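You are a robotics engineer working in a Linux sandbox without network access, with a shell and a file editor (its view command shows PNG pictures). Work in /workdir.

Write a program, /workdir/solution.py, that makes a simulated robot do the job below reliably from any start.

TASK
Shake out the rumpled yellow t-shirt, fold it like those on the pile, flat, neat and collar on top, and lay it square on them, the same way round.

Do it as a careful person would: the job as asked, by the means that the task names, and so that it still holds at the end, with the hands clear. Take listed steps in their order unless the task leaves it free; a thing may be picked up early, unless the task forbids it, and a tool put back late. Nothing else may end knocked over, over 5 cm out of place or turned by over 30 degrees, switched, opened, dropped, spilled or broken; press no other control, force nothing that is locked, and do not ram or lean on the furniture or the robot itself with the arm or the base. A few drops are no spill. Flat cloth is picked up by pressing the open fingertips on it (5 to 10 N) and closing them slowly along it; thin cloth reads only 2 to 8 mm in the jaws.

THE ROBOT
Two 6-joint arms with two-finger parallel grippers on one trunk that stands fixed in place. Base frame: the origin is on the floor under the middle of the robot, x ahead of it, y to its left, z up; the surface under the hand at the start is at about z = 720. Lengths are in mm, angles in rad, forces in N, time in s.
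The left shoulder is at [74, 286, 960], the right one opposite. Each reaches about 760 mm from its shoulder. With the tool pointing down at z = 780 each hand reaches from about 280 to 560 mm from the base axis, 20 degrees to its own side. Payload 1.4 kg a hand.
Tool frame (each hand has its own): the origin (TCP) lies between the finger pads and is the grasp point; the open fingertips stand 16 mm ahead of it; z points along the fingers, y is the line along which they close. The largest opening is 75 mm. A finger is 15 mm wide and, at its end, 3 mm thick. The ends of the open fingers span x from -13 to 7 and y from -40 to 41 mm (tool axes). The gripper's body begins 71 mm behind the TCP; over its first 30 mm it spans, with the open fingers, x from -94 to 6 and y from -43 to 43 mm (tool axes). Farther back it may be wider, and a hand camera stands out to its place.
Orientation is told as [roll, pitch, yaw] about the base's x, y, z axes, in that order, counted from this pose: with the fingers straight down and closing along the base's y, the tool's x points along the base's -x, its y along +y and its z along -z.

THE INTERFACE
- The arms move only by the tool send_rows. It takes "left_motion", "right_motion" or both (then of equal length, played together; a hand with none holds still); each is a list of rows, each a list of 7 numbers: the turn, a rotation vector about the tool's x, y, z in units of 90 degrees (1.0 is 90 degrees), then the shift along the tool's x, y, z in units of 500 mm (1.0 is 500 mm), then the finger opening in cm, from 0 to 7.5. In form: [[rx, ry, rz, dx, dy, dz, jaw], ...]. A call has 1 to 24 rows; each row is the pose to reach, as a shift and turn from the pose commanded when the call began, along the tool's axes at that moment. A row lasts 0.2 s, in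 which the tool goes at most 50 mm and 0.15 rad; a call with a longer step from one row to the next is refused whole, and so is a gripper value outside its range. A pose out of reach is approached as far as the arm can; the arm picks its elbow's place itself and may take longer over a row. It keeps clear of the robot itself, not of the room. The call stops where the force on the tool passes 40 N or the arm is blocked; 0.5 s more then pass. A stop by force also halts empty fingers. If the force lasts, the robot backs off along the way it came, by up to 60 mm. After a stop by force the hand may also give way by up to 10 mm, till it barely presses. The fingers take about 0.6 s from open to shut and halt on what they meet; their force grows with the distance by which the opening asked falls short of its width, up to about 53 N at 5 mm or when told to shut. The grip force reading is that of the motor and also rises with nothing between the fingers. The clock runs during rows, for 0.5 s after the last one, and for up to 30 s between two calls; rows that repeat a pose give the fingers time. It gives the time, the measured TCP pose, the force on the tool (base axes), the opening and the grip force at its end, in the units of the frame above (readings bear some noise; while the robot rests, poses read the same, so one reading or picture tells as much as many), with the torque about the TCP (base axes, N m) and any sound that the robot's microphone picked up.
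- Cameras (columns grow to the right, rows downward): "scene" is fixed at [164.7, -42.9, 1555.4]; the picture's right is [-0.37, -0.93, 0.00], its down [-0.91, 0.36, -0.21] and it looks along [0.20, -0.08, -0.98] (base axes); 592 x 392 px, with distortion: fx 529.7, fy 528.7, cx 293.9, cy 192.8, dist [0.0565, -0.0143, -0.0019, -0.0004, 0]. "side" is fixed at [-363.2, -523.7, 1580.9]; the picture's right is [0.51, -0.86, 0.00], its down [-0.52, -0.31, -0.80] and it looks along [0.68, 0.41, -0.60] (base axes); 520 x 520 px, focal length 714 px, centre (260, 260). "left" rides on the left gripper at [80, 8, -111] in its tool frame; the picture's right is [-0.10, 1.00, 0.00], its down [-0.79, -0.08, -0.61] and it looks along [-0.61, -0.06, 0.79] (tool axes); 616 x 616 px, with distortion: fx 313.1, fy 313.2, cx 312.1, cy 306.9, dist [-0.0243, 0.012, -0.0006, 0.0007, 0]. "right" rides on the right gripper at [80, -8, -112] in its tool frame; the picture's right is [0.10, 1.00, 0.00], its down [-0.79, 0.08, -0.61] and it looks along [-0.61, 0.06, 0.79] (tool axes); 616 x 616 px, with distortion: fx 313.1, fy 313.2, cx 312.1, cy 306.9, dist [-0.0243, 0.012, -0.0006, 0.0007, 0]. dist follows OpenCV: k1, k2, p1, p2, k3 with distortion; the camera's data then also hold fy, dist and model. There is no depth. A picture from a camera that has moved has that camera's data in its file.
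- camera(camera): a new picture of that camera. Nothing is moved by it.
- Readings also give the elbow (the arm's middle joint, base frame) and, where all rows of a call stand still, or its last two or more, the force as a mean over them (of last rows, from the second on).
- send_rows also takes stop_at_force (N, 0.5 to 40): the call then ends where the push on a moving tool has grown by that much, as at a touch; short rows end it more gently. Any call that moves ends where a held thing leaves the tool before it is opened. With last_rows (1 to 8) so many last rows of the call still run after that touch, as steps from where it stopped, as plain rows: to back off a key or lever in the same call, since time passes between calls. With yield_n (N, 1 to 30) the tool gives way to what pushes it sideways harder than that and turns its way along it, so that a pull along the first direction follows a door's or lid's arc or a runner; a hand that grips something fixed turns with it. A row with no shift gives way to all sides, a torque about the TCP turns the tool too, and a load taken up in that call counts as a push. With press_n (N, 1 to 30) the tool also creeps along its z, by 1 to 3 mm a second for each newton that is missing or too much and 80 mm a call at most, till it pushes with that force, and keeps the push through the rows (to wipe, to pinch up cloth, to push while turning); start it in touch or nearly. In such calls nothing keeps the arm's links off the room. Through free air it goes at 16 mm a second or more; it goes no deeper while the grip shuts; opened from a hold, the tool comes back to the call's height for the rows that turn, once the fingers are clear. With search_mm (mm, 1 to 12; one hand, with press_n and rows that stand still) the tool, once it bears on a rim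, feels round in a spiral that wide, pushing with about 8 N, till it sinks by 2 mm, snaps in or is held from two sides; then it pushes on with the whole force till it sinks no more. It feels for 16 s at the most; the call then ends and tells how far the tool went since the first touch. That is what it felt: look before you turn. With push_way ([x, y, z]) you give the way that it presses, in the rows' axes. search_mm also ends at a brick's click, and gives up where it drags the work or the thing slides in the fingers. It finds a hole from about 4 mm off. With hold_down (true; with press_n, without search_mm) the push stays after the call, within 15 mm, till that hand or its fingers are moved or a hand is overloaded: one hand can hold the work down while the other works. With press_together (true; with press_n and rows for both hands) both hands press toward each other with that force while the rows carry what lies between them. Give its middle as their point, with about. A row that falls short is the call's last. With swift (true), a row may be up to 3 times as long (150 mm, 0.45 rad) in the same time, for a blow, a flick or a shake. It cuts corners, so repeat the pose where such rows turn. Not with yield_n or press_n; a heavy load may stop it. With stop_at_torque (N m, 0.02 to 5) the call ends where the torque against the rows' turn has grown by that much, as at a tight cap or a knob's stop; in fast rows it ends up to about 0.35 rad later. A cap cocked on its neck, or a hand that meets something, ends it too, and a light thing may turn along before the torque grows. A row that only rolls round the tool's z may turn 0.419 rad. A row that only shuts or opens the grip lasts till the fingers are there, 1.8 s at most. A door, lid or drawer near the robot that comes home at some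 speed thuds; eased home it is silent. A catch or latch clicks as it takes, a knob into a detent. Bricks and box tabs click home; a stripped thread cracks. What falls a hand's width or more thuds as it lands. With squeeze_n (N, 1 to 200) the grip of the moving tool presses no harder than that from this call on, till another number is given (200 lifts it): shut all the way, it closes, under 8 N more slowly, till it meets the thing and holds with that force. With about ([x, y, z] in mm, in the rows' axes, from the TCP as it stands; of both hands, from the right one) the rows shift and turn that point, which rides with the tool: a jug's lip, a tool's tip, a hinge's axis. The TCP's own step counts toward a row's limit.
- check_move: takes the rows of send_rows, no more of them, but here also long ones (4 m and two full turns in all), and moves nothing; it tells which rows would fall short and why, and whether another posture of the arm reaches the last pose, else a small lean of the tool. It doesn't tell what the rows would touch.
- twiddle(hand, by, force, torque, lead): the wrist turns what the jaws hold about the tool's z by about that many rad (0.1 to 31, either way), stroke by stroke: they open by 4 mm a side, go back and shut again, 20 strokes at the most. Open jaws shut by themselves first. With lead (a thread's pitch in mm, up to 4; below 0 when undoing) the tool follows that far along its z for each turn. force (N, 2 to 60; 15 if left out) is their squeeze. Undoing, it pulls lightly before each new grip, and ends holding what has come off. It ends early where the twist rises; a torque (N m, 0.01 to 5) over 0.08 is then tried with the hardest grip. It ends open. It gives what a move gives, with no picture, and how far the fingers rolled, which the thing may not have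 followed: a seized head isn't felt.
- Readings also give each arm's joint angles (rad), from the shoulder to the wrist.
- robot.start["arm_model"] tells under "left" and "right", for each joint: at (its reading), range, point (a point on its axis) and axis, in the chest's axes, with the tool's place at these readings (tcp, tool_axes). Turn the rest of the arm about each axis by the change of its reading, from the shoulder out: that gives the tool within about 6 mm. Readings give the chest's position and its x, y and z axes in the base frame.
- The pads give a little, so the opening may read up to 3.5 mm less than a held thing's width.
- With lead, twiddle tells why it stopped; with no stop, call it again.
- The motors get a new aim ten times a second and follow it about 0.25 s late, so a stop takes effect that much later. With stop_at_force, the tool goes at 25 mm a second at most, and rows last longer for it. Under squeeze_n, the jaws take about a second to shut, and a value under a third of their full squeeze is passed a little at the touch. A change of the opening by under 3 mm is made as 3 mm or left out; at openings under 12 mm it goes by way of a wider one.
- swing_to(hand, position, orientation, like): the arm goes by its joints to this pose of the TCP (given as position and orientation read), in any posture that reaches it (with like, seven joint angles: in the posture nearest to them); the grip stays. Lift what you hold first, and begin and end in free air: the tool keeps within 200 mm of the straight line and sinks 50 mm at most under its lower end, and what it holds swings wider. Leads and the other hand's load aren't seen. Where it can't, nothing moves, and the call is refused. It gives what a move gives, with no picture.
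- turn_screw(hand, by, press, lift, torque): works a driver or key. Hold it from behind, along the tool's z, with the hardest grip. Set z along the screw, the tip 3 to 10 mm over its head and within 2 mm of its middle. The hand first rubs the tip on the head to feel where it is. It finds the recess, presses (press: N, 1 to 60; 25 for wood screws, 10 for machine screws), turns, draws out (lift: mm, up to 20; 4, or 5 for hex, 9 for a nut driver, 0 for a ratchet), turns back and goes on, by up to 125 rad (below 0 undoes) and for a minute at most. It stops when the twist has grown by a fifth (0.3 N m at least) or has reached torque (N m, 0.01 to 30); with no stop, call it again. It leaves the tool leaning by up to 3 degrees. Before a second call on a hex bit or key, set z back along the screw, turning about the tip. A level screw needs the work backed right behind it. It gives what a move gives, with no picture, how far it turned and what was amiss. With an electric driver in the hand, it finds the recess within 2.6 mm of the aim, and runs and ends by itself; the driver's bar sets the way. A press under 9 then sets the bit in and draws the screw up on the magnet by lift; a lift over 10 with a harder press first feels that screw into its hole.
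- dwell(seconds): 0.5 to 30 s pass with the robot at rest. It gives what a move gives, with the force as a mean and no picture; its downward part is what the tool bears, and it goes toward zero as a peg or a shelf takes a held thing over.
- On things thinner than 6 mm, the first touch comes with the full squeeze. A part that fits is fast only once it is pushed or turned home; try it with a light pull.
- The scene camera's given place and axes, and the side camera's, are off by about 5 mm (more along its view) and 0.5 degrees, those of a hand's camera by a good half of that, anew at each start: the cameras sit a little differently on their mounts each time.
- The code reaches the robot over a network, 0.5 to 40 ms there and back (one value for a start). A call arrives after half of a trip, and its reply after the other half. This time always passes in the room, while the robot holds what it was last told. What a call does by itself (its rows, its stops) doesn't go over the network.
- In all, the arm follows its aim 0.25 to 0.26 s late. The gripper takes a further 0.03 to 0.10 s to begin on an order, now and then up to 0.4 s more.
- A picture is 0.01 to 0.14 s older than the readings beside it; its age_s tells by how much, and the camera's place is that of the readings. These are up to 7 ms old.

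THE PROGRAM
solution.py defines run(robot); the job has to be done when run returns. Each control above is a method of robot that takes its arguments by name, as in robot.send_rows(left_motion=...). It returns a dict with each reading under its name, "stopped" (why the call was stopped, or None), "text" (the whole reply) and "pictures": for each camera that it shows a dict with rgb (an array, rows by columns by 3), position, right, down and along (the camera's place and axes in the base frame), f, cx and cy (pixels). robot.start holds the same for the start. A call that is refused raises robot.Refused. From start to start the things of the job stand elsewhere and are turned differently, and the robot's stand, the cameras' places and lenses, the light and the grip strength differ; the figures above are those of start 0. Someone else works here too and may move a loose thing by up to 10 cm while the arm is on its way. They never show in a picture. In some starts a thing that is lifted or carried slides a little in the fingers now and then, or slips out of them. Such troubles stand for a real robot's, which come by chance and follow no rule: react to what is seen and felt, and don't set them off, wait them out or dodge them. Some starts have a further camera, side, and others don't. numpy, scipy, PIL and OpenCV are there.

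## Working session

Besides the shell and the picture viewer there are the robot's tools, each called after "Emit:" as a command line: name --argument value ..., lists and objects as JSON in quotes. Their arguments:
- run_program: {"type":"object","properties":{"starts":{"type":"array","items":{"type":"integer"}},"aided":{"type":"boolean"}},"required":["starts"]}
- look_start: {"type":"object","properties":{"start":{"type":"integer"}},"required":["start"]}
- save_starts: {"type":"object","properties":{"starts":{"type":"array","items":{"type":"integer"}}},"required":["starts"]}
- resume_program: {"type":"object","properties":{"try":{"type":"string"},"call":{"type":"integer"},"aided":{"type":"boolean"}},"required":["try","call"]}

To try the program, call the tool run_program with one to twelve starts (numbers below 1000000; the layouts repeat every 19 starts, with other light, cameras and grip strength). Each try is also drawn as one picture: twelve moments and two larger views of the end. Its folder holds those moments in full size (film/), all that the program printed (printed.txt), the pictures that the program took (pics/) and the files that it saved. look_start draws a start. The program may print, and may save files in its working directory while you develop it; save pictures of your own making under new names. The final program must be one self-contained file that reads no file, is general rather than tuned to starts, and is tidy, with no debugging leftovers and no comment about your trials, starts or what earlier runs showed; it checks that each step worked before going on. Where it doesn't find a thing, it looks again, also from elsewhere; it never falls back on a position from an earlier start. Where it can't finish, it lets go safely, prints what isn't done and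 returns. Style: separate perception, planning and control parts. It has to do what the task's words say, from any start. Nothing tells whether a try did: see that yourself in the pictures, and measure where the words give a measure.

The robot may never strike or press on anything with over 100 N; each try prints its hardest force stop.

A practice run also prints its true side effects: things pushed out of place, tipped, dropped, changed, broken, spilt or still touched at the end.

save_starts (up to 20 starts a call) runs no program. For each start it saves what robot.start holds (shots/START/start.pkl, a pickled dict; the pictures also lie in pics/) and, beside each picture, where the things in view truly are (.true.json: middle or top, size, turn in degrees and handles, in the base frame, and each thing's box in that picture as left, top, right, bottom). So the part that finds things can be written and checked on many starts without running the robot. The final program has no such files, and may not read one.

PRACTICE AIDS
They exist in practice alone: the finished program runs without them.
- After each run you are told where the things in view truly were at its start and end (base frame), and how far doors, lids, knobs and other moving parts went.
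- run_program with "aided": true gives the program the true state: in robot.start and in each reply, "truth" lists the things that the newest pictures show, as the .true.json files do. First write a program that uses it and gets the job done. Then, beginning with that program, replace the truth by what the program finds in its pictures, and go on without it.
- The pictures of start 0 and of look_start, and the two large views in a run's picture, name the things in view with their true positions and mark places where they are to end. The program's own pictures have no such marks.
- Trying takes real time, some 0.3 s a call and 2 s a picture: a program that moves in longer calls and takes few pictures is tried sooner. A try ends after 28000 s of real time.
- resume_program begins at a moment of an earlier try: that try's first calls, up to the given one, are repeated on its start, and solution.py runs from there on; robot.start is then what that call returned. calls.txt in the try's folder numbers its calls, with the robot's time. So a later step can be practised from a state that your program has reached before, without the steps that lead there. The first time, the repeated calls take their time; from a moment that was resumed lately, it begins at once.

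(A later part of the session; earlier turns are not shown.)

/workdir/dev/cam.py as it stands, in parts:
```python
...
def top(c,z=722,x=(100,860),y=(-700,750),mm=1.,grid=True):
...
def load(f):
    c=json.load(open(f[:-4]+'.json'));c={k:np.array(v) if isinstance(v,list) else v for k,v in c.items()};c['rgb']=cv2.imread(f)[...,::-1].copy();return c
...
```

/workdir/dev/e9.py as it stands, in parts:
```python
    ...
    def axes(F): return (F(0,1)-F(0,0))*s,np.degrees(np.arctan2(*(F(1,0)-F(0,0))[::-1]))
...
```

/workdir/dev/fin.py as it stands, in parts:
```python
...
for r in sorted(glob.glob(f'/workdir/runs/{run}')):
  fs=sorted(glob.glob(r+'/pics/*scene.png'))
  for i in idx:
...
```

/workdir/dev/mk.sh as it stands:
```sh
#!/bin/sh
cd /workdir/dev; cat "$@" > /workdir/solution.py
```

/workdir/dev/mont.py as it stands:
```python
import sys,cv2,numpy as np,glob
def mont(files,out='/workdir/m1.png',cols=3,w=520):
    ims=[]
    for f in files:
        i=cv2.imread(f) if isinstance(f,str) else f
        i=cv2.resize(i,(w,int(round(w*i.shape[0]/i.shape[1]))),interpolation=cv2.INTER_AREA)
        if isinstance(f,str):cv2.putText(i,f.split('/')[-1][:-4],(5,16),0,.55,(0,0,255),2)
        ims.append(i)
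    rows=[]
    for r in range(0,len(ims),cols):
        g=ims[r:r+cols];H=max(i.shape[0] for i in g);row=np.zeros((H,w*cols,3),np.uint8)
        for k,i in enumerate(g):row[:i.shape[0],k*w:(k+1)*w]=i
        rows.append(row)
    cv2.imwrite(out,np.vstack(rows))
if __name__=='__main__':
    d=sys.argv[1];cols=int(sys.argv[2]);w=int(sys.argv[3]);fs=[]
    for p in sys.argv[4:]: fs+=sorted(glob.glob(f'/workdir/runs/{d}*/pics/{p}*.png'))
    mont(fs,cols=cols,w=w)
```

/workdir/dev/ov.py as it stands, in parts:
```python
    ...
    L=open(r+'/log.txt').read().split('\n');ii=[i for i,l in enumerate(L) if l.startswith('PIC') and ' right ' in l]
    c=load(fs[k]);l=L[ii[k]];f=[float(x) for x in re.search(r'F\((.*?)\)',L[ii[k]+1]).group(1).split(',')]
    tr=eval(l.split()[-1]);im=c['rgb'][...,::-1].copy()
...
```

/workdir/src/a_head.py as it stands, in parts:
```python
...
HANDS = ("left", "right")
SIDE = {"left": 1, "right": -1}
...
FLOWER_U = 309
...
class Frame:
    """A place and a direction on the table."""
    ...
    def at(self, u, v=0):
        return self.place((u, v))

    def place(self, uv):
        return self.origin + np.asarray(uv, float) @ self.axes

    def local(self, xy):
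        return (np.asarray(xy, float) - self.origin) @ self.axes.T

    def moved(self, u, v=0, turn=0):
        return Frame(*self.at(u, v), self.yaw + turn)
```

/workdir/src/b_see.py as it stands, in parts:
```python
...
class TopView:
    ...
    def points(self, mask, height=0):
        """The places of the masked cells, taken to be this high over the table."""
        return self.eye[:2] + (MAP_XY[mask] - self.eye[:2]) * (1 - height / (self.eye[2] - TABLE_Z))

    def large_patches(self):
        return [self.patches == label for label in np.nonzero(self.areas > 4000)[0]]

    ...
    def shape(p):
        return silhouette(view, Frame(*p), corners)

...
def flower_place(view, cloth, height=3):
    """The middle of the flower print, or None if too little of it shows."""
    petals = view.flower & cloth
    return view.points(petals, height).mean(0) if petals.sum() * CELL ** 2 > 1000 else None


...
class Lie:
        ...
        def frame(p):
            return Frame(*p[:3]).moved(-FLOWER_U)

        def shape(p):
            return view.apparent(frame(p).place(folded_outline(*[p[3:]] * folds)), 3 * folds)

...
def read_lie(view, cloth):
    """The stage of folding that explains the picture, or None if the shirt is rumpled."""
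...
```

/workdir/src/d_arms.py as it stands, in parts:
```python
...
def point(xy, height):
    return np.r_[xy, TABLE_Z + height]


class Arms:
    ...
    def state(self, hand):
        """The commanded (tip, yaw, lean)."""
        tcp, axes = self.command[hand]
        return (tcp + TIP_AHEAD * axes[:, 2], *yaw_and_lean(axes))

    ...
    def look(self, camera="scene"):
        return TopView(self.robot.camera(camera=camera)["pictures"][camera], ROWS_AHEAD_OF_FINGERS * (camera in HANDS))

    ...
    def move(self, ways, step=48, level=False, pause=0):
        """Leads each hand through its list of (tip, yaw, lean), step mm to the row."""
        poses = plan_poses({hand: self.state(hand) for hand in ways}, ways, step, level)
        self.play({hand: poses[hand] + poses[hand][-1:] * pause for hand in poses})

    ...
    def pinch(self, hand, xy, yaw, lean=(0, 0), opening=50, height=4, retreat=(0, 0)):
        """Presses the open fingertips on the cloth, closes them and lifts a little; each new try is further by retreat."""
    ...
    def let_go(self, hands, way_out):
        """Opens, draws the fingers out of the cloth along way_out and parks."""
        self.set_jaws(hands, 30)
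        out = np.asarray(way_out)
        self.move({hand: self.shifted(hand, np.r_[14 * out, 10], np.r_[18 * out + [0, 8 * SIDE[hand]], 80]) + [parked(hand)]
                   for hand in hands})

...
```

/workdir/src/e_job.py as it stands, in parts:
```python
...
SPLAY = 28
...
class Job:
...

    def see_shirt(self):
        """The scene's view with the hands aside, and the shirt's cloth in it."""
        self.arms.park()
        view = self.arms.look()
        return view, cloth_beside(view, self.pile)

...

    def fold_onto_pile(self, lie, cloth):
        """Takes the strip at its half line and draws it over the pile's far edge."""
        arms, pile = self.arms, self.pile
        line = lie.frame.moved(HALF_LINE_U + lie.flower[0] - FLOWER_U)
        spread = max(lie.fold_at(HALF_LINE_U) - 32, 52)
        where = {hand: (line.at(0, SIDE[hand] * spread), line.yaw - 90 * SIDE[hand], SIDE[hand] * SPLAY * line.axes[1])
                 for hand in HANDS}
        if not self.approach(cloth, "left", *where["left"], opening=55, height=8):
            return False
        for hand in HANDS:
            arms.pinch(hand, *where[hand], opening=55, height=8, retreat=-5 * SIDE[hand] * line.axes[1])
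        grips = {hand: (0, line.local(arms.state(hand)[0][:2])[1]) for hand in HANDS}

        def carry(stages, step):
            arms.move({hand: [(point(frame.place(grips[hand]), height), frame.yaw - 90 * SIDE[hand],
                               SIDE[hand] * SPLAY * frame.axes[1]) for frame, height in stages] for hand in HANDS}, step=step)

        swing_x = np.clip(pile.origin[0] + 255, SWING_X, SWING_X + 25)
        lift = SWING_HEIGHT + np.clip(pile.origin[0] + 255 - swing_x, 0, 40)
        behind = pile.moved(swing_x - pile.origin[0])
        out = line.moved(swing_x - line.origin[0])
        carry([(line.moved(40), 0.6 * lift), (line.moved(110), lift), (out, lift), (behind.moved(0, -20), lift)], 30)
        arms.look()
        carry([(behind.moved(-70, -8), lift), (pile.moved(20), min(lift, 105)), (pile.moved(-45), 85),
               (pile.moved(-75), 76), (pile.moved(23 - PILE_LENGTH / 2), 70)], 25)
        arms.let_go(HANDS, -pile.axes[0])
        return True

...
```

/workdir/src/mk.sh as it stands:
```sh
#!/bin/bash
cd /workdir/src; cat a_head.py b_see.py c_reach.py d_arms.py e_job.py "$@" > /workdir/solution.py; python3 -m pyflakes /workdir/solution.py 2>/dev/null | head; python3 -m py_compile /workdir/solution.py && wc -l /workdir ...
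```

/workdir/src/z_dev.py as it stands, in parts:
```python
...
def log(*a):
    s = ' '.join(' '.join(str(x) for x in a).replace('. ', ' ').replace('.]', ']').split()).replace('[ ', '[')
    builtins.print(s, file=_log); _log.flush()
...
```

Emit:
run_program --starts '[133,134,135,136,138,139,142,143,144,148,149,150]' --aided true

```text
start 133: the program ran to its end; ended at 131 s after 79 calls; force stops 1, the hardest at 40 N; side effects: tee pile was pushed out of place; picture: runs/016_start133/film.png
truly, at the start (base frame, mm): yellow t-shirt middle [422.0, -74.0, 722.0], its own corners (two of the hem, then the upper outer ends) [[198.0, 103.0, 722.0], [183.0, -230.0, 722.0], [525.0, -332.0, 723.0], [548.0, 173.0, 723.0]], the middle of its top edge [625.0, -83.0, 722.0], 100% lying open; folded yellow t-shirt middle [371.0, -488.0, 751.0], turned -89.0 degrees; folded yellow t-shirt middle [369.0, -485.0, 730.0], turned -91.0 degrees; checked tea towel middle [364.0, 360.0, 733.0], its own corners [[203.0, 254.0, 721.0], [487.0, 214.0, 721.0], [517.0, 467.0, 721.0], [239.0, 479.0, 721.0]], 48% lying open
truly, at the end (base frame, mm): yellow t-shirt middle [446.0, 86.0, 728.0], its own corners (two of the hem, then the upper outer ends) [[221.0, 137.0, 722.0], [217.0, 31.0, 722.0], [552.0, 77.0, 725.0], [563.0, 29.0, 721.0]], the middle of its top edge [638.0, 66.0, 722.0], 51% lying open; checked tea towel middle [364.0, 360.0, 733.0], its own corners [[203.0, 254.0, 721.0], [487.0, 214.0, 721.0], [517.0, 467.0, 721.0], [239.0, 479.0, 721.0]], 48% lying open; folded yellow t-shirt middle [359.0, -262.0, 751.0], turned -87.0 degrees; folded yellow t-shirt middle [361.0, -262.0, 730.0], turned -87.0 degrees
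Not done: the arms were stopped: stopped in row 9 (right hand): the force on the tool passed its limit at 40 N (the readings are from after the stop); the commanded pose is now the measured one

start 134: the program ran to its end; ended at 100 s after 62 calls; force stops 1, the hardest at 40 N; side effects: tee pile was pushed out of place; picture: runs/016_start134/film.png
truly, at the start (base frame, mm): yellow t-shirt middle [421.0, 15.0, 722.0], its own corners (two of the hem, then the upper outer ends) [[183.0, 172.0, 722.0], [197.0, -161.0, 722.0], [546.0, -232.0, 722.0], [525.0, 272.0, 723.0]], the middle of its top edge [624.0, 23.0, 722.0], 100% lying open; folded yellow t-shirt middle [371.0, -388.0, 751.0], turned -89.0 degrees; folded yellow t-shirt middle [369.0, -385.0, 730.0], turned -91.0 degrees; checked tea towel middle [364.0, 460.0, 733.0], its own corners [[203.0, 354.0, 721.0], [487.0, 313.0, 721.0], [517.0, 566.0, 721.0], [240.0, 579.0, 721.0]], 48% lying open
truly, at the end (base frame, mm): yellow t-shirt middle [434.0, 84.0, 728.0], its own corners (two of the hem, then the upper outer ends) [[202.0, 130.0, 722.0], [213.0, 23.0, 722.0], [559.0, 118.0, 725.0], [545.0, 26.0, 721.0]], the middle of its top edge [628.0, 89.0, 722.0], 53% lying open; checked tea towel middle [364.0, 460.0, 733.0], its own corners [[203.0, 354.0, 721.0], [487.0, 313.0, 721.0], [517.0, 566.0, 721.0], [240.0, 579.0, 721.0]], 48% lying open; folded yellow t-shirt middle [358.0, -218.0, 751.0], turned -90.0 degrees; folded yellow t-shirt middle [357.0, -217.0, 730.0], turned -91.0 degrees
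Not done: the arms were stopped: stopped in row 7 (right hand): the force on the tool passed its limit at 40 N (the readings are from after the stop); the commanded pose is now the measured one

start 135: the program ran to its end; ended at 172 s after 105 calls; force stops 0; side effects: none; picture: runs/016_start135/film.png
truly, at the start (base frame, mm): yellow t-shirt middle [428.0, -19.0, 722.0], its own corners (two of the hem, then the upper outer ends) [[202.0, 154.0, 722.0], [192.0, -179.0, 722.0], [535.0, -275.0, 722.0], [550.0, 229.0, 723.0]], the middle of its top edge [631.0, -25.0, 722.0], 100% lying open; checked tea towel middle [364.0, 410.0, 733.0], its own corners [[203.0, 304.0, 721.0], [487.0, 263.0, 721.0], [517.0, 516.0, 721.0], [240.0, 529.0, 721.0]], 48% lying open; folded yellow t-shirt middle [371.0, -438.0, 751.0], turned -89.0 degrees; folded yellow t-shirt middle [369.0, -435.0, 730.0], turned -91.0 degrees
truly, at the end (base frame, mm): yellow t-shirt middle [373.0, -442.0, 775.0], its own corners (two of the hem, then the upper outer ends) [[492.0, -365.0, 764.0], [473.0, -482.0, 771.0], [408.0, -406.0, 778.0], [404.0, -480.0, 770.0]], the middle of its top edge [472.0, -434.0, 771.0], 27% lying open; folded yellow t-shirt middle [376.0, -447.0, 751.0], turned -90.0 degrees; checked tea towel middle [364.0, 410.0, 733.0], its own corners [[203.0, 304.0, 721.0], [487.0, 263.0, 721.0], [517.0, 516.0, 721.0], [240.0, 529.0, 721.0]], 48% lying open; folded yellow t-shirt middle [381.0, -442.0, 730.0], turned -88.0 degrees

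start 136: the program ran to its end; ended at 103 s after 63 calls; force stops 1, the hardest at 40 N; side effects: tee pile was pushed out of place; picture: runs/016_start136/film.png
truly, at the start (base frame, mm): yellow t-shirt middle [434.0, 25.0, 722.0], its own corners (two of the hem, then the upper outer ends) [[200.0, 187.0, 722.0], [206.0, -146.0, 722.0], [554.0, -225.0, 723.0], [544.0, 279.0, 723.0]], the middle of its top edge [637.0, 29.0, 722.0], 100% lying open; folded yellow t-shirt middle [371.0, -388.0, 751.0], turned -89.0 degrees; folded yellow t-shirt middle [369.0, -385.0, 730.0], turned -91.0 degrees; checked tea towel middle [364.0, 460.0, 733.0], its own corners [[203.0, 354.0, 721.0], [487.0, 313.0, 721.0], [517.0, 566.0, 721.0], [240.0, 579.0, 721.0]], 48% lying open
truly, at the end (base frame, mm): yellow t-shirt middle [438.0, 83.0, 728.0], its own corners (two of the hem, then the upper outer ends) [[204.0, 117.0, 722.0], [224.0, 25.0, 721.0], [566.0, 104.0, 725.0], [551.0, 22.0, 721.0]], the middle of its top edge [634.0, 87.0, 722.0], 49% lying open; checked tea towel middle [364.0, 460.0, 733.0], its own corners [[203.0, 354.0, 721.0], [487.0, 313.0, 721.0], [517.0, 566.0, 721.0], [240.0, 579.0, 721.0]], 48% lying open; folded yellow t-shirt middle [365.0, -264.0, 751.0], turned -85.0 degrees; folded yellow t-shirt middle [366.0, -263.0, 730.0], turned -86.0 degrees
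Not done: the arms were stopped: stopped in row 6 (right hand): the force on the tool passed its limit at 40 N (the readings are from after the stop); the commanded pose is now the measured one

start 138: the program ran to its end; ended at 88 s after 57 calls; force stops 1, the hardest at 40 N; side effects: tee pile was pushed out of place; picture: runs/016_start138/film.png
truly, at the start (base frame, mm): yellow t-shirt middle [435.0, -31.0, 722.0], its own corners (two of the hem, then the upper outer ends) [[215.0, 151.0, 722.0], [193.0, -182.0, 722.0], [533.0, -290.0, 723.0], [566.0, 214.0, 723.0]], the middle of its top edge [638.0, -44.0, 722.0], 100% lying open; checked tea towel middle [364.0, 410.0, 733.0], its own corners [[203.0, 304.0, 721.0], [487.0, 263.0, 721.0], [517.0, 516.0, 721.0], [240.0, 529.0, 721.0]], 48% lying open; folded yellow t-shirt middle [371.0, -438.0, 751.0], turned -89.0 degrees; folded yellow t-shirt middle [369.0, -435.0, 730.0], turned -91.0 degrees
truly, at the end (base frame, mm): yellow t-shirt middle [426.0, 86.0, 728.0], its own corners (two of the hem, then the upper outer ends) [[196.0, 128.0, 722.0], [201.0, 44.0, 722.0], [532.0, 85.0, 725.0], [538.0, 21.0, 721.0]], the middle of its top edge [625.0, 83.0, 722.0], 52% lying open; folded yellow t-shirt middle [367.0, -366.0, 751.0], turned -87.0 degrees; checked tea towel middle [364.0, 410.0, 733.0], its own corners [[203.0, 304.0, 721.0], [487.0, 263.0, 721.0], [517.0, 516.0, 721.0], [240.0, 529.0, 721.0]], 48% lying open; folded yellow t-shirt middle [366.0, -365.0, 730.0], turned -87.0 degrees
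Not done: the arms were stopped: stopped in row 8 (right hand): the force on the tool passed its limit at 40 N (the readings are from after the stop); the commanded pose is now the measured one

start 139: the program ran to its end; ended at 173 s after 112 calls; force stops 0; side effects: none; picture: runs/016_start139/film.png
truly, at the start (base frame, mm): yellow t-shirt middle [396.0, 24.0, 722.0], its own corners (two of the hem, then the upper outer ends) [[161.0, 185.0, 722.0], [169.0, -148.0, 722.0], [517.0, -225.0, 723.0], [505.0, 279.0, 723.0]], the middle of its top edge [599.0, 29.0, 722.0], 100% lying open; folded yellow t-shirt middle [371.0, -388.0, 751.0], turned -89.0 degrees; folded yellow t-shirt middle [369.0, -385.0, 730.0], turned -91.0 degrees; checked tea towel middle [364.0, 460.0, 733.0], its own corners [[203.0, 354.0, 721.0], [487.0, 313.0, 721.0], [517.0, 566.0, 721.0], [240.0, 579.0, 721.0]], 48% lying open
truly, at the end (base frame, mm): yellow t-shirt middle [341.0, -374.0, 772.0], its own corners (two of the hem, then the upper outer ends) [[437.0, -277.0, 762.0], [432.0, -446.0, 773.0], [396.0, -355.0, 777.0], [406.0, -361.0, 766.0]], the middle of its top edge [450.0, -358.0, 763.0], 31% lying open; folded yellow t-shirt middle [357.0, -379.0, 751.0], turned -91.0 degrees; checked tea towel middle [364.0, 460.0, 733.0], its own corners [[203.0, 354.0, 721.0], [487.0, 313.0, 721.0], [517.0, 566.0, 721.0], [240.0, 579.0, 721.0]], 48% lying open; folded yellow t-shirt middle [357.0, -373.0, 730.0], turned -91.0 degrees

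start 142: the program crashed; ended at 91 s after 56 calls; force stops 0; side effects: none; picture: runs/016_start142/film.png
truly, at the start (base frame, mm): yellow t-shirt middle [437.0, -45.0, 722.0], its own corners (two of the hem, then the upper outer ends) [[205.0, 121.0, 722.0], [206.0, -212.0, 722.0], [553.0, -297.0, 723.0], [551.0, 208.0, 723.0]], the middle of its top edge [640.0, -45.0, 722.0], 100% lying open; folded yellow t-shirt middle [371.0, -438.0, 751.0], turned -89.0 degrees; folded yellow t-shirt middle [369.0, -435.0, 730.0], turned -91.0 degrees; checked tea towel middle [364.0, 410.0, 733.0], its own corners [[203.0, 304.0, 721.0], [487.0, 263.0, 721.0], [517.0, 516.0, 721.0], [240.0, 529.0, 721.0]], 48% lying open
truly, at the end (base frame, mm): yellow t-shirt middle [431.0, 87.0, 729.0], its own corners (two of the hem, then the upper outer ends) [[199.0, 138.0, 722.0], [213.0, 43.0, 722.0], [557.0, 58.0, 724.0], [529.0, 110.0, 732.0]], the middle of its top edge [623.0, 79.0, 722.0], 49% lying open; folded yellow t-shirt middle [371.0, -438.0, 751.0], turned -89.0 degrees; folded yellow t-shirt middle [369.0, -435.0, 730.0], turned -91.0 degrees; checked tea towel middle [364.0, 410.0, 733.0], its own corners [[203.0, 304.0, 721.0], [487.0, 263.0, 721.0], [517.0, 516.0, 721.0], [240.0, 529.0, 721.0]], 48% lying open
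Not done: the right hand did not get to its place
Traceback (most recent call last):
  File "solution.py", line 762, in run
    job.do()
    ~~~~~~^^
  File "solution.py", line 751, in do
    if self.advance():
       ~~~~~~~~~~~~^^
  File "solution.py", line 743, in advance
    self.fetch_pile(lie)
    ~~~~~~~~~~~~~~~^^^^^
  File "solution.py", line 812, in g
    try: return f(s, *a, **k)
                ~^^^^^^^^^^^^
  File "solution.py", line 680, in fetch_pile
    self.slide_pile(Frame(PILE_X, beside, 3))
    ~~~~~~~~~~~~~~~^^^^^^^^^^^^^^^^^^^^^^^^^^
  File "solution.py", line 812, in g
    try: return f(s, *a, **k)
                ~^^^^^^^^^^^^
  File "solution.py", line 670, in slide_pile
    arms.move({"right": [self.pushing_pose(pile, way, offset, 0, 12) for pile in (self.pile, end)]}, step=20)
    ~~~~~~~~~^^^^^^^^^^^^^^^^^^^^^^^^^^^^^^^^^^^^^^^^^^^^^^^^^^^^^^^^^^^^^^^^^^^^^^^^^^^^^^^^^^^^^^^^^^^^^^^^
  File "solution.py", line 803, in g
    r = f(s, *a, **k); fn(s, r, *a, **k); return r
  File "solution.py", line 803, in g
    r = f(s, *a, **k); fn(s, r, *a, **k); return r
  File "solution.py", line 434, in move
    self.play({hand: poses[hand] + poses[hand][-1:] * pause for hand in poses})
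    ~~~~~~~~~^^^^^^^^^^^^^^^^^^^^^^^^^^^^^^^^^^^^^^^^^^^^^^^^^^^^^^^^^^^^^^^^^^
  File "solution.py", line 429, in play
    raise Failed(f"the {lagging[0]} hand did not get to its place")
<run_path>.Failed: the right hand did not get to its place

During handling of the above exception, another exception occurred:

Traceback (most recent call last):
  File "solution.py", line 837, in run
    try: _run(_Robot(robot))
         ~~~~^^^^^^^^^^^^^^^
  File "solution.py", line 765, in run
    job.arms.withdraw()
    ~~~~~~~~~~~~~~~~~^^
  File "solution.py", line 501, in withdraw
    self.set_jaws(HANDS, 50)
    ~~~~~~~~~~~~~^^^^^^^^^^^
  File "solution.py", line 444, in set_jaws
    self.play({hand: [self.command[hand]] for hand in hands})
    ~~~~~~~~~^^^^^^^^^^^^^^^^^^^^^^^^^^^^^^^^^^^^^^^^^^^^^^^^
  File "solution.py", line 429, in play
    raise Failed(f"the {lagging[0]} hand did not get to its place")
<run_path>.Failed: the right hand did not get to its place

start 143: the program ran to its end; ended at 10 s after 11 calls; force stops 0; side effects: none; picture: runs/016_start143/film.png
truly, at the start (base frame, mm): yellow t-shirt middle [401.0, 25.0, 722.0], its own corners (two of the hem, then the upper outer ends) [[159.0, 177.0, 722.0], [181.0, -156.0, 722.0], [532.0, -219.0, 723.0], [499.0, 284.0, 723.0]], the middle of its top edge [604.0, 38.0, 722.0], 100% lying open; folded yellow t-shirt middle [371.0, -388.0, 751.0], turned -89.0 degrees; folded yellow t-shirt middle [369.0, -385.0, 730.0], turned -91.0 degrees; checked tea towel middle [364.0, 460.0, 733.0], its own corners [[203.0, 354.0, 721.0], [487.0, 313.0, 721.0], [517.0, 566.0, 721.0], [240.0, 579.0, 721.0]], 48% lying open
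truly, at the end (base frame, mm): yellow t-shirt middle [401.0, 25.0, 722.0], its own corners (two of the hem, then the upper outer ends) [[160.0, 177.0, 722.0], [181.0, -156.0, 722.0], [532.0, -219.0, 722.0], [501.0, 281.0, 722.0]], the middle of its top edge [603.0, 39.0, 722.0], 100% lying open; folded yellow t-shirt middle [371.0, -388.0, 751.0], turned -89.0 degrees; folded yellow t-shirt middle [369.0, -385.0, 730.0], turned -91.0 degrees; checked tea towel middle [364.0, 460.0, 733.0], its own corners [[203.0, 354.0, 721.0], [487.0, 313.0, 721.0], [517.0, 566.0, 721.0], [240.0, 579.0, 721.0]], 48% lying open
Not done: the left hand did not get to its place

start 144: the program ran to its end; ended at 125 s after 80 calls; force stops 1, the hardest at 40 N; side effects: tee pile was pushed out of place; picture: runs/016_start144/film.png
truly, at the start (base frame, mm): yellow t-shirt middle [554.0, -95.0, 722.0], its own corners (two of the hem, then the upper outer ends) [[325.0, 74.0, 722.0], [321.0, -259.0, 722.0], [666.0, -349.0, 723.0], [672.0, 156.0, 723.0]], the middle of its top edge [757.0, -98.0, 722.0], 100% lying open; folded yellow t-shirt middle [471.0, -488.0, 751.0], turned -89.0 degrees; folded yellow t-shirt middle [469.0, -485.0, 730.0], turned -91.0 degrees; checked tea towel middle [464.0, 360.0, 733.0], its own corners [[303.0, 254.0, 721.0], [587.0, 213.0, 721.0], [617.0, 466.0, 721.0], [340.0, 479.0, 721.0]], 48% lying open
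truly, at the end (base frame, mm): yellow t-shirt middle [456.0, 88.0, 728.0], its own corners (two of the hem, then the upper outer ends) [[232.0, 139.0, 705.0], [237.0, 33.0, 713.0], [577.0, 117.0, 725.0], [563.0, 27.0, 721.0]], the middle of its top edge [648.0, 75.0, 722.0], 51% lying open; folded yellow t-shirt middle [435.0, -305.0, 751.0], turned -101.0 degrees; checked tea towel middle [464.0, 360.0, 733.0], its own corners [[303.0, 254.0, 721.0], [587.0, 213.0, 721.0], [617.0, 466.0, 721.0], [340.0, 479.0, 721.0]], 48% lying open; folded yellow t-shirt middle [435.0, -316.0, 730.0], turned -103.0 degrees
Not done: the arms were stopped: stopped in row 8 (right hand): the force on the tool passed its limit at 40 N (the readings are from after the stop); the commanded pose is now the measured one

start 148: the program ran to its end; ended at 62 s after 46 calls; force stops 0; side effects: none; picture: runs/016_start148/film.png
truly, at the start (base frame, mm): yellow t-shirt middle [397.0, 70.0, 722.0], its own corners (two of the hem, then the upper outer ends) [[159.0, 228.0, 722.0], [172.0, -105.0, 722.0], [521.0, -177.0, 723.0], [502.0, 327.0, 723.0]], the middle of its top edge [600.0, 78.0, 722.0], 100% lying open; folded yellow t-shirt middle [371.0, -338.0, 751.0], turned -89.0 degrees; folded yellow t-shirt middle [369.0, -335.0, 730.0], turned -91.0 degrees; checked tea towel middle [364.0, 510.0, 733.0], its own corners [[203.0, 404.0, 721.0], [487.0, 364.0, 721.0], [517.0, 617.0, 721.0], [239.0, 629.0, 721.0]], 48% lying open
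truly, at the end (base frame, mm): yellow t-shirt middle [453.0, 47.0, 728.0], its own corners (two of the hem, then the upper outer ends) [[229.0, 67.0, 722.0], [238.0, -71.0, 722.0], [561.0, -148.0, 732.0], [582.0, 60.0, 721.0]], the middle of its top edge [642.0, 98.0, 722.0], 71% lying open; folded yellow t-shirt middle [371.0, -338.0, 751.0], turned -89.0 degrees; folded yellow t-shirt middle [369.0, -335.0, 730.0], turned -91.0 degrees; checked tea towel middle [364.0, 510.0, 733.0], its own corners [[203.0, 404.0, 721.0], [487.0, 364.0, 721.0], [517.0, 617.0, 721.0], [239.0, 629.0, 721.0]], 48% lying open
Not done: the shirt is rumpled

start 149: the program ran to its end; ended at 119 s after 72 calls; force stops 1, the hardest at 40 N; side effects: tee pile was pushed out of place; picture: runs/016_start149/film.png
truly, at the start (base frame, mm): yellow t-shirt middle [546.0, 69.0, 722.0], its own corners (two of the hem, then the upper outer ends) [[301.0, 214.0, 722.0], [330.0, -117.0, 722.0], [682.0, -173.0, 723.0], [638.0, 330.0, 723.0]], the middle of its top edge [748.0, 86.0, 722.0], 100% lying open; folded yellow t-shirt middle [471.0, -338.0, 751.0], turned -89.0 degrees; folded yellow t-shirt middle [469.0, -335.0, 730.0], turned -91.0 degrees; checked tea towel middle [464.0, 510.0, 733.0], its own corners [[303.0, 404.0, 721.0], [587.0, 364.0, 721.0], [617.0, 617.0, 721.0], [339.0, 629.0, 721.0]], 48% lying open
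truly, at the end (base frame, mm): yellow t-shirt middle [459.0, 80.0, 728.0], its own corners (two of the hem, then the upper outer ends) [[238.0, 139.0, 708.0], [243.0, 29.0, 720.0], [576.0, 90.0, 724.0], [561.0, 7.0, 721.0]], the middle of its top edge [652.0, 77.0, 722.0], 50% lying open; checked tea towel middle [464.0, 510.0, 733.0], its own corners [[303.0, 404.0, 721.0], [587.0, 364.0, 721.0], [617.0, 617.0, 721.0], [339.0, 629.0, 721.0]], 48% lying open; folded yellow t-shirt middle [430.0, -242.0, 751.0], turned -97.0 degrees; folded yellow t-shirt middle [436.0, -251.0, 730.0], turned -97.0 degrees
Not done: the arms were stopped: stopped in row 9 (right hand): the force on the tool passed its limit at 40 N (the readings are from after the stop); the commanded pose is now the measured one

start 150: the program ran to its end; ended at 176 s after 113 calls; force stops 0; side effects: none; picture: runs/016_start150/film.png
truly, at the start (base frame, mm): yellow t-shirt middle [460.0, 110.0, 722.0], its own corners (two of the hem, then the upper outer ends) [[221.0, 266.0, 722.0], [236.0, -67.0, 722.0], [586.0, -137.0, 723.0], [563.0, 367.0, 723.0]], the middle of its top edge [663.0, 119.0, 722.0], 100% lying open; folded yellow t-shirt middle [371.0, -288.0, 751.0], turned -89.0 degrees; folded yellow t-shirt middle [369.0, -285.0, 730.0], turned -91.0 degrees; checked tea towel middle [364.0, 560.0, 733.0], its own corners [[203.0, 454.0, 721.0], [487.0, 413.0, 721.0], [517.0, 666.0, 721.0], [240.0, 679.0, 721.0]], 48% lying open
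truly, at the end (base frame, mm): yellow t-shirt middle [355.0, -283.0, 773.0], its own corners (two of the hem, then the upper outer ends) [[486.0, -213.0, 769.0], [443.0, -327.0, 774.0], [400.0, -245.0, 773.0], [374.0, -340.0, 770.0]], the middle of its top edge [459.0, -308.0, 771.0], 29% lying open; folded yellow t-shirt middle [364.0, -282.0, 751.0], turned -96.0 degrees; checked tea towel middle [364.0, 560.0, 733.0], its own corners [[203.0, 454.0, 721.0], [487.0, 413.0, 721.0], [517.0, 666.0, 721.0], [240.0, 679.0, 721.0]], 48% lying open; folded yellow t-shirt middle [363.0, -285.0, 730.0], turned -97.0 degrees
```

```bash
cd /workdir/runs; head -1 016_start133/log.txt; for s in 133 134 136 138 142 144 149 135; do echo "== $s"; sed -n '/fetch_pile/,$p' 016_start$s/log.txt | grep -E 'push|fit_pile|^!' | cut -c1-110|head -12; done; tail -8 016_start143/log.txt | cut -c1-200
```

```text
V 0 90 {'near': 115, 'far': 115} /workdir/runs/016_start133
== 133
= fit_pile F(371,-484,2.1) m0.027 s0.54
[70] t=121 push |r [370 -465 725] y-90 l[1 -18] d[1 -8 -7] F[1 -4 0] w75.0 0
= fit_pile F(365,-369,3.7) m0.035 s0.56
! 75 [1 0 0] [-0 0 1] stopped in row 9 (right hand): the force on the tool passed its limit at 40 N (the readi
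== 134
= fit_pile F(362,-379,4.9) m0.028 s0.48
[53] t=91 push |r [356 -359 725] y-90 l[1 -18] d[0 -6 -7] F[1 -2 0] w74.9 0
= fit_pile F(347,-262,3.5) m0.048 s0.52
! 58 [1 -0 1] [-1 -0 0] stopped in row 7 (right hand): the force on the tool passed its limit at 40 N (the rea
== 136
= fit_pile F(370,-396,-1.2) m0.050 s0.47
[54] t=94 push |r [384 -404 721] y-90 l[1 -18] d[5 -8 -11] F[2 -4 -0] w74.6 0
= fit_pile F(366,-313,3.2) m0.067 s0.54
! 59 [1 0 1] [0 1 1] stopped in row 6 (right hand): the force on the tool passed its limit at 40 N (the readin
== 138
= fit_pile F(379,-440,-0.7) m0.056 s0.51
! 53 [0 1 -0] [-0 0 -0] stopped in row 8 (right hand): the force on the tool passed its limit at 40 N (the rea
== 142
= fit_pile F(369,-434,2.3) m0.023 s0.49
Traceback (most recent call last): File "solution.py", line 762, in run job.do() ~~~~~~^^ File "solution.py", 
== 144
= fit_pile F(451,-485,9.5) m0.031 s0.48
[69] t=115 push |r [438 -474 724] y-90 l[1 -18] d[9 -17 -8] F[1 -4 4] w74.7 0
= fit_pile F(446,-372,2.4) m0.034 s0.56
= fit_pile F(447,-374,1.9) m0.029 s0.51
! 76 [0 -0 -0] [0 0 0] stopped in row 8 (right hand): the force on the tool passed its limit at 40 N (the read
== 149
= fit_pile F(478,-337,1.7) m0.030 s0.53
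! 68 [0 -1 0] [-1 1 -0] stopped in row 9 (right hand): the force on the tool passed its limit at 40 N (the rea
== 135
= fit_pile F(362,-445,2.1) m0.069 s0.46
[53] t=90 push |r [362 -437 725] y-90 l[1 -18] d[-1 -4 -7] F[2 -1 -1] w75.1 0
= fit_pile F(363,-339,3.4) m0.072 s0.50
[58] t=95 push |r [360 -329 725] y-90 l[1 -18] d[-1 -3 -7] F[0 -1 -1] w75.1 0
= fit_pile F(361,-234,1.9) m0.071 s0.51
[63] t=100 push |r [361 -223 727] y-90 l[1 -18] d[-0 -4 -5] F[2 -1 -0] w75.1 0
= fit_pile F(361,-127,0.7) m0.063 s0.51
= fit_pile F(365,-126,0.7) m0.001 s0.98
= fit_pile F(360,-126,5.4) m0.097 s0.45
[89] t=156 push |r [365 -133 726] y95 l[-1 18] d[-1 4 -6] F[2 3 -1] w75.1 0
= fit_pile F(385,-235,4.3) m0.084 s0.41
[94] t=161 push |r [387 -239 726] y95 l[-1 18] d[-1 6 -6] F[1 1 0] w75.1 0
= read_lie Lie0 F(163,12,3.0) [] m0.000 fl[307 2]
> 4 draw_to Lie0 F(163,12,3.0) [] m0.000 fl[307 2] F(210,12,0.0) real 8
PIC 6 scene draw_to [[401,25,722],728,[[159,177,722],[181,-156,722],[532,-219,723],[499,284,723]],[604,38,722]] [[371,-388,751],-89] [[369,-385,730],-91]
= has_moved False
FAILED draw_to the left hand did not get to its place
PRINT Not done: the left hand did not get to its place
PIC 10 scene end [[401,25,722],728,[[160,177,722],[181,-156,722],[532,-219,722],[501,281,722]],[603,39,722]] [[371,-388,751],-89] [[369,-385,730],-91]
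PIC 11 side end [[401,25,722],728,[[160,177,722],[181,-156,722],[532,-219,722],[501,281,722]],[603,39,722]] [[371,-388,751],-89] [[369,-385,730],-91]
```

```bash
cd /workdir/dev; cat > st.py <<'E'
import glob,re,sys
from cam import *
from mont import mont
# st.py run cols w what... ; what: A,B,0 (lie pictures), S (swing), P (packet), N<k> k-th see_shirt
ims=[];w=int(sys.argv[3])
for r in sorted(glob.glob('/workdir/runs/'+sys.argv[1]),key=lambda r:(r.split('_start')[0],int(r.split('start')[-1]))):
    L=open(r+'/log.txt').read().split('\n');ii=[i for i,l in enumerate(L) if l.startswith('PIC') and ' scene ' in l]
    fs=sorted(glob.glob(r+'/pics/*scene.png'));fs=fs[len(fs)-len(ii):];name=r.split('start')[-1]
    for what in sys.argv[4:]:
        for i,f in zip(ii,fs):
            nx=' '.join(L[i+1:i+2]);im=None
            if what=='A' and ('Lie1' in nx or 'lie None' in nx) or what=='B' and 'Lie2' in nx or what=='0' and 'Lie0' in nx or what=='N' and 'see_shirt' in L[i] or what=='X' and 'lie None' in nx:
                Y=(-60,240) if what=='B' else (-240,240) if what=='A' else (-350,350)
                im=top(load(f),z=726,y=Y,x=(170,690),mm=(Y[1]-Y[0])/w,grid=False)
            if what=='S' and 'fold_onto' in L[i] and 'moved' not in nx: im=top(load(f),z=740,y=(-300,100),x=(350,750),mm=400/w,grid=False)
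            if what=='P' and 'packet' in nx:
                c=[float(x) for x in re.search(r'F\((.*?)\)',[l for l in L[:i] if 'fit_pile' in l][-1])[1].split(',')]
                im=top(load(f),z=780,y=(c[1]-150,c[1]+150),x=(int(c[0])-150,int(c[0])+150),mm=300/w,grid=False);a=np.radians(c[2])
                P=np.array([(-114,-94),(114,-94),(114,94),(-114,94)])@np.array([[np.cos(a),np.sin(a)],[-np.sin(a),np.cos(a)]])
                cv2.polylines(im,[((150-P[:,::-1])*w/300).astype(np.int32)],True,(255,255,255))
            if im is not None: cv2.putText(im,name+' '+what,(3,im.shape[0]-6),0,.5,(255,255,255),1);ims.append(im)
mont(ims,cols=int(sys.argv[2]),w=w)
E
python3 st.py '016_*' 6 250 A; cp ../m1.png /tmp/a.png; python3 st.py '016_*' 10 150 B; cp ../m1.png /tmp/b.png; python3 st.py '016_*' 6 250 S P; python3 -c "
import cv2,numpy as np
cv2.imwrite('/workdir/m1.png',np.vstack([cv2.imread(f) for f in ('/tmp/a.png','/tmp/b.png','/workdir/m1.png')]))"; cd ../runs; grep -E '^V|packet|Lie[12] ' 016_*/log.txt | grep -v '>' | cut -c10-140 | sed 's/.log.txt//; s/read_lie//; s/ .workdir.*//'; cat 016_start143/calls.txt | tr '\n' ';'
```

```text
133:V 0 90 {'near': 115, 'far': 115}
133:=  Lie1 F(206,102,-1.7) [97 94] m0.017 fl[306 -2]
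133:=  Lie2 F(206,102,-2.5) [94 84] m0.031 fl[309 -3]
134:V 1 105 {'near': 90, 'far': 145}
134:=  Lie1 F(210,107,-0.8) [79 72] m0.013 fl[306 -1]
134:=  Lie2 F(205,80,-0.2) [95 90] m0.042 fl[306 9]
135:V 2 120 {'near': 90, 'far': 145}
135:=  Lie1 F(213,86,2.5) [86 88] m0.004 fl[308 1]
135:=  Lie2 F(204,80,1.1) [83 88] m0.018 fl[316 3]
135:= packet [-124 -95] [110 106] fl [-22 2] sides [[85.0, -84.0], [101.0, -94.0], [106.0, -95.0]]
136:V 3 90 {'near': 90, 'far': 145}
136:=  Lie1 F(215,96,1.3) [96 82] m0.001 fl[304 0]
136:=  Lie2 F(209,90,0.9) [85 87] m0.011 fl[307 1]
138:V 5 105 {'near': 115, 'far': 115}
138:=  Lie1 F(208,108,-0.9) [84 82] m0.004 fl[307 -2]
138:=  Lie2 F(204,93,-1.1) [91 85] m0.018 fl[312 6]
139:V 6 120 {'near': 115, 'far': 115}
139:=  Lie1 F(204,104,0.3) [99 86] m0.028 fl[306 -2]
139:=  Lie2 F(203,94,0.1) [103 89] m0.043 fl[306 4]
139:= packet [-119 -113] [105 127] fl [-29 1] sides [[87.0, -104.0], [124.0, -108.0], [127.0, -113.0]]
142:V 9 105 {'near': 90, 'far': 145}
142:=  Lie1 F(215,104,-0.0) [93 84] m0.005 fl[306 -1]
142:=  Lie2 F(208,101,-1.1) [87 82] m0.038 fl[314 -1]
143:V 10 90 {'near': 115, 'far': 115}
144:V 11 105 {'near': 90, 'far': 145}
144:=  Lie1 F(221,101,-1.3) [103 88] m0.007 fl[308 1]
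144:=  Lie2 F(207,107,-2.9) [95 87] m0.007 fl[317 4]
148:V 15 105 {'near': 115, 'far': 115}
149:V 16 105 {'near': 115, 'far': 115}
149:=  Lie1 F(227,102,0.1) [92 64] m0.021 fl[309 -3]
149:=  Lie2 F(213,102,-5.0) [83 90] m0.016 fl[321 7]
150:V 17 90 {'near': 90, 'far': 145}
150:=  Lie1 F(208,102,0.3) [96 70] m0.008 fl[306 -5]
150:=  Lie2 F(200,103,-3.6) [92 83] m0.028 fl[315 1]
150:= packet [-128 -104] [111 110] fl [-21 -9] sides [[101.0, -90.0], [103.0, -101.0], [110.0, -104.0]]
1 2.3 s send_rows;2 3.0 s send_rows;3 3.0 s camera;4 3.2 s camera;5 5.7 s send_rows;6 5.7 s camera;7 6.7 s send_rows;8 7.6 s send_rows;9 10.3 s send_rows;10 10.4 s camera;11 10.4 s camera;
```

View /workdir/m1.png

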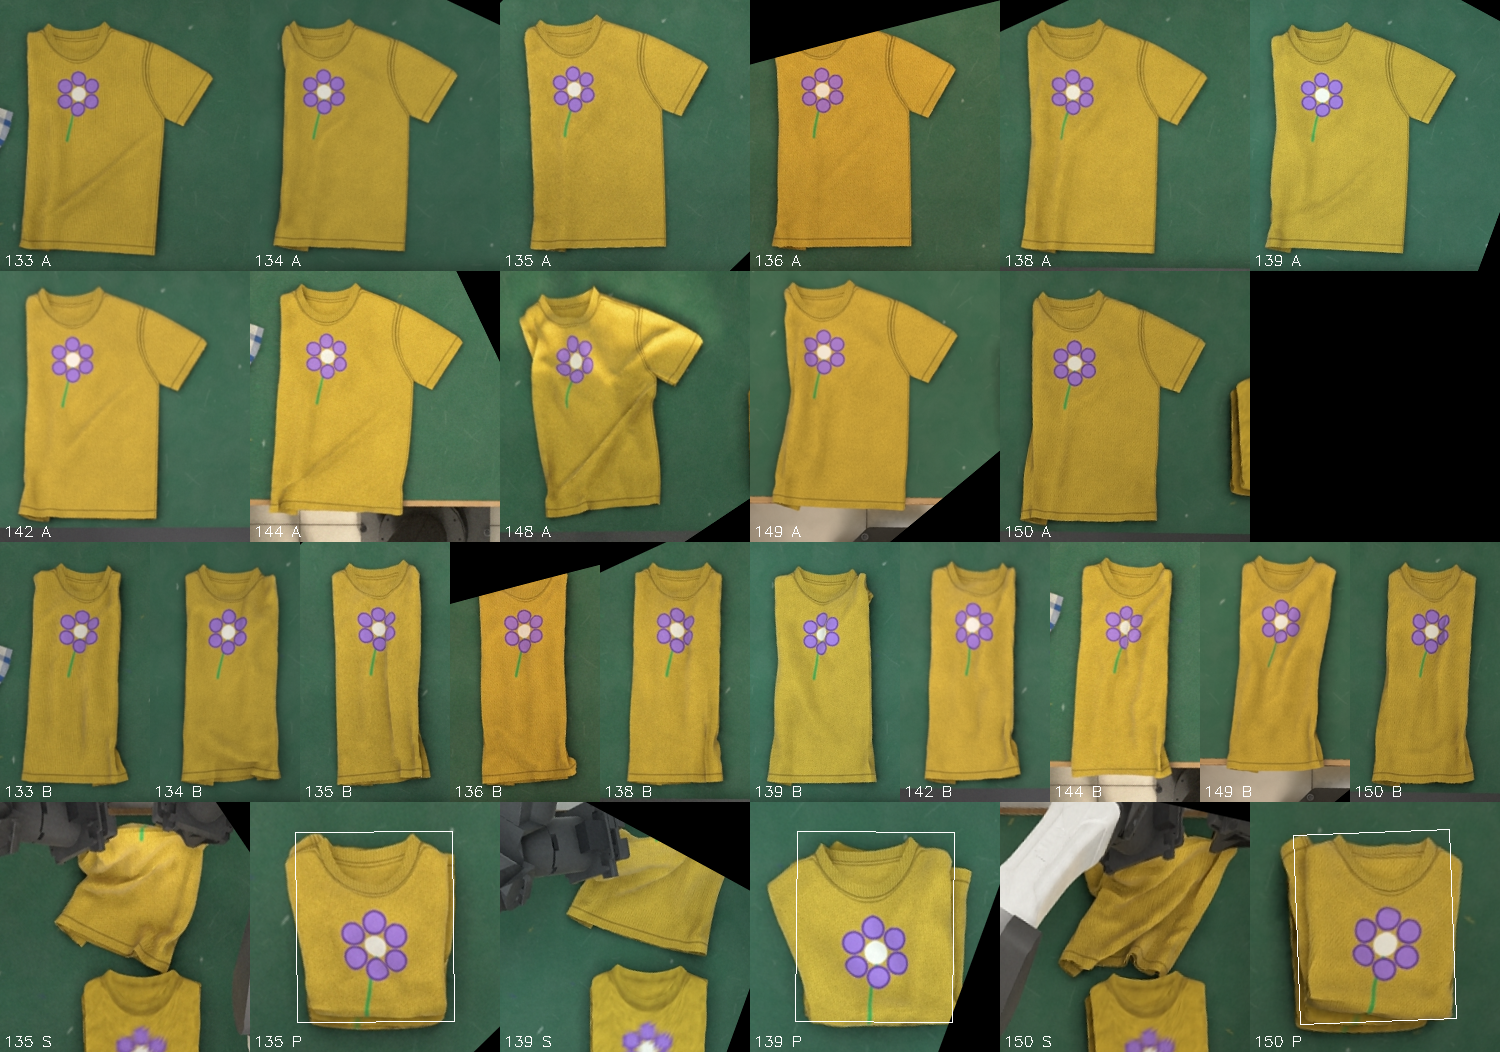

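```bash
cd /workdir/src; grep -n -A3 'Lie2 F' ../runs/016_start139/log.txt | cut -c1-100 | head -5; cat > x1.py <<'E'

import os
def widths(view, tag):
    cloth = max(view.large_patches(), key=np.count_nonzero); fl = flower_place(view, cloth, 20)
    P = view.points(cloth, 12); top = P[:, 0].max()
    log('  W', tag, 'flower', None if fl is None else fl.round(), [(d, round(P[np.abs(P[:, 0] - top + d) < 5, 1].max() - (fl[1] if fl is not None else 0)), round(P[np.abs(P[:, 0] - top + d) < 5, 1].min() - (fl[1] if fl is not None else 0))) for d in (40, 70, 110, 150, 190)])
def _run(robot):
    n = int(os.getcwd().split('/')[-1][:3]) - BASE
    job = Job(robot); arms = job.arms; job.pile = Frame(371, -388, 0)
    view, cloth = job.see_shirt(); lie = read_lie(view, cloth); widths(view, 'strip')
    U, stages = VAR[n]; log('V', U, stages)
    line = lie.frame.moved(U + lie.flower[0] - FLOWER_U); spread = 58
    for hand in HANDS:
        arms.pinch(hand, line.at(0, SIDE[hand] * spread), line.yaw - 90 * SIDE[hand], SIDE[hand] * SPLAY * line.axes[1], opening=55, height=8)
    grips = {hand: (0, line.local(arms.state(hand)[0][:2])[1]) for hand in HANDS}
    for part in stages:
        arms.move({hand: [(point(Frame(x, line.origin[1] + dy, 0).place(grips[hand]), z), -90 * SIDE[hand], (0, SIDE[hand] * SPLAY)) for x, dy, z in part] for hand in HANDS}, step=30)
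        for c in ('scene', 'left', 'right'): arms.look(c)
    arms.let_go(HANDS, (-1, 0)); widths(arms.look(), 'end')
BASE = 17
VAR = [
 (200, [[(450, 0, 70), (520, 0, 120), (610, 0, 120)], [(540, 0, 120), (420, 0, 100)], [(310, 0, 50), (255, 0, 28)]]),
 (200, [[(450, 0, 70), (520, 0, 120), (610, 0, 120)], [(610, -220, 120)], [(540, -205, 120), (420, -200, 100)], [(310, -200, 50), (255, -200, 28)]]),
]
E
./mk.sh z_dev.py x1.py; grep -n camera ../runs/016_start139/calls.txt | tr '\n' ';'
```

```text
43:= read_lie Lie2 F(203,94,0.1) [103 89] m0.043 fl[306 4]
44:> 66 fetch_pile Lie2 F(203,94,0.1) [103 89] m0.043 fl[306 4] real 1118
45-> 66 slide_pile F(345,-130,3.0) real 1118
46-PIC 68 right slide_pile [[432,87,728],753,[[203,167,722],[207,34,721],[542,21,721],[541,42,721]],
47-= fit_pile F(358,-372,5.5) m0.015 s0.48
865 /workdir/solution.py
3:3 3.0 s camera;4:4 3.2 s camera;6:6 5.8 s camera;20:20 25.1 s camera;23:23 28.6 s camera;43:43 65.5 s camera;46:46 68.2 s camera;66:66 102.3 s camera;68:68 105.3 s camera;73:73 110.8 s camera;78:78 116.3 s camera;80:80 119.2 s camera;82:82 122.9 s camera;93:93 145.3 s camera;97:97 154.7 s camera;99:99 158.4 s camera;104:104 163.8 s camera;109:109 169.1 s camera;111:111 173.1 s camera;112:112 173.1 s camera;
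```

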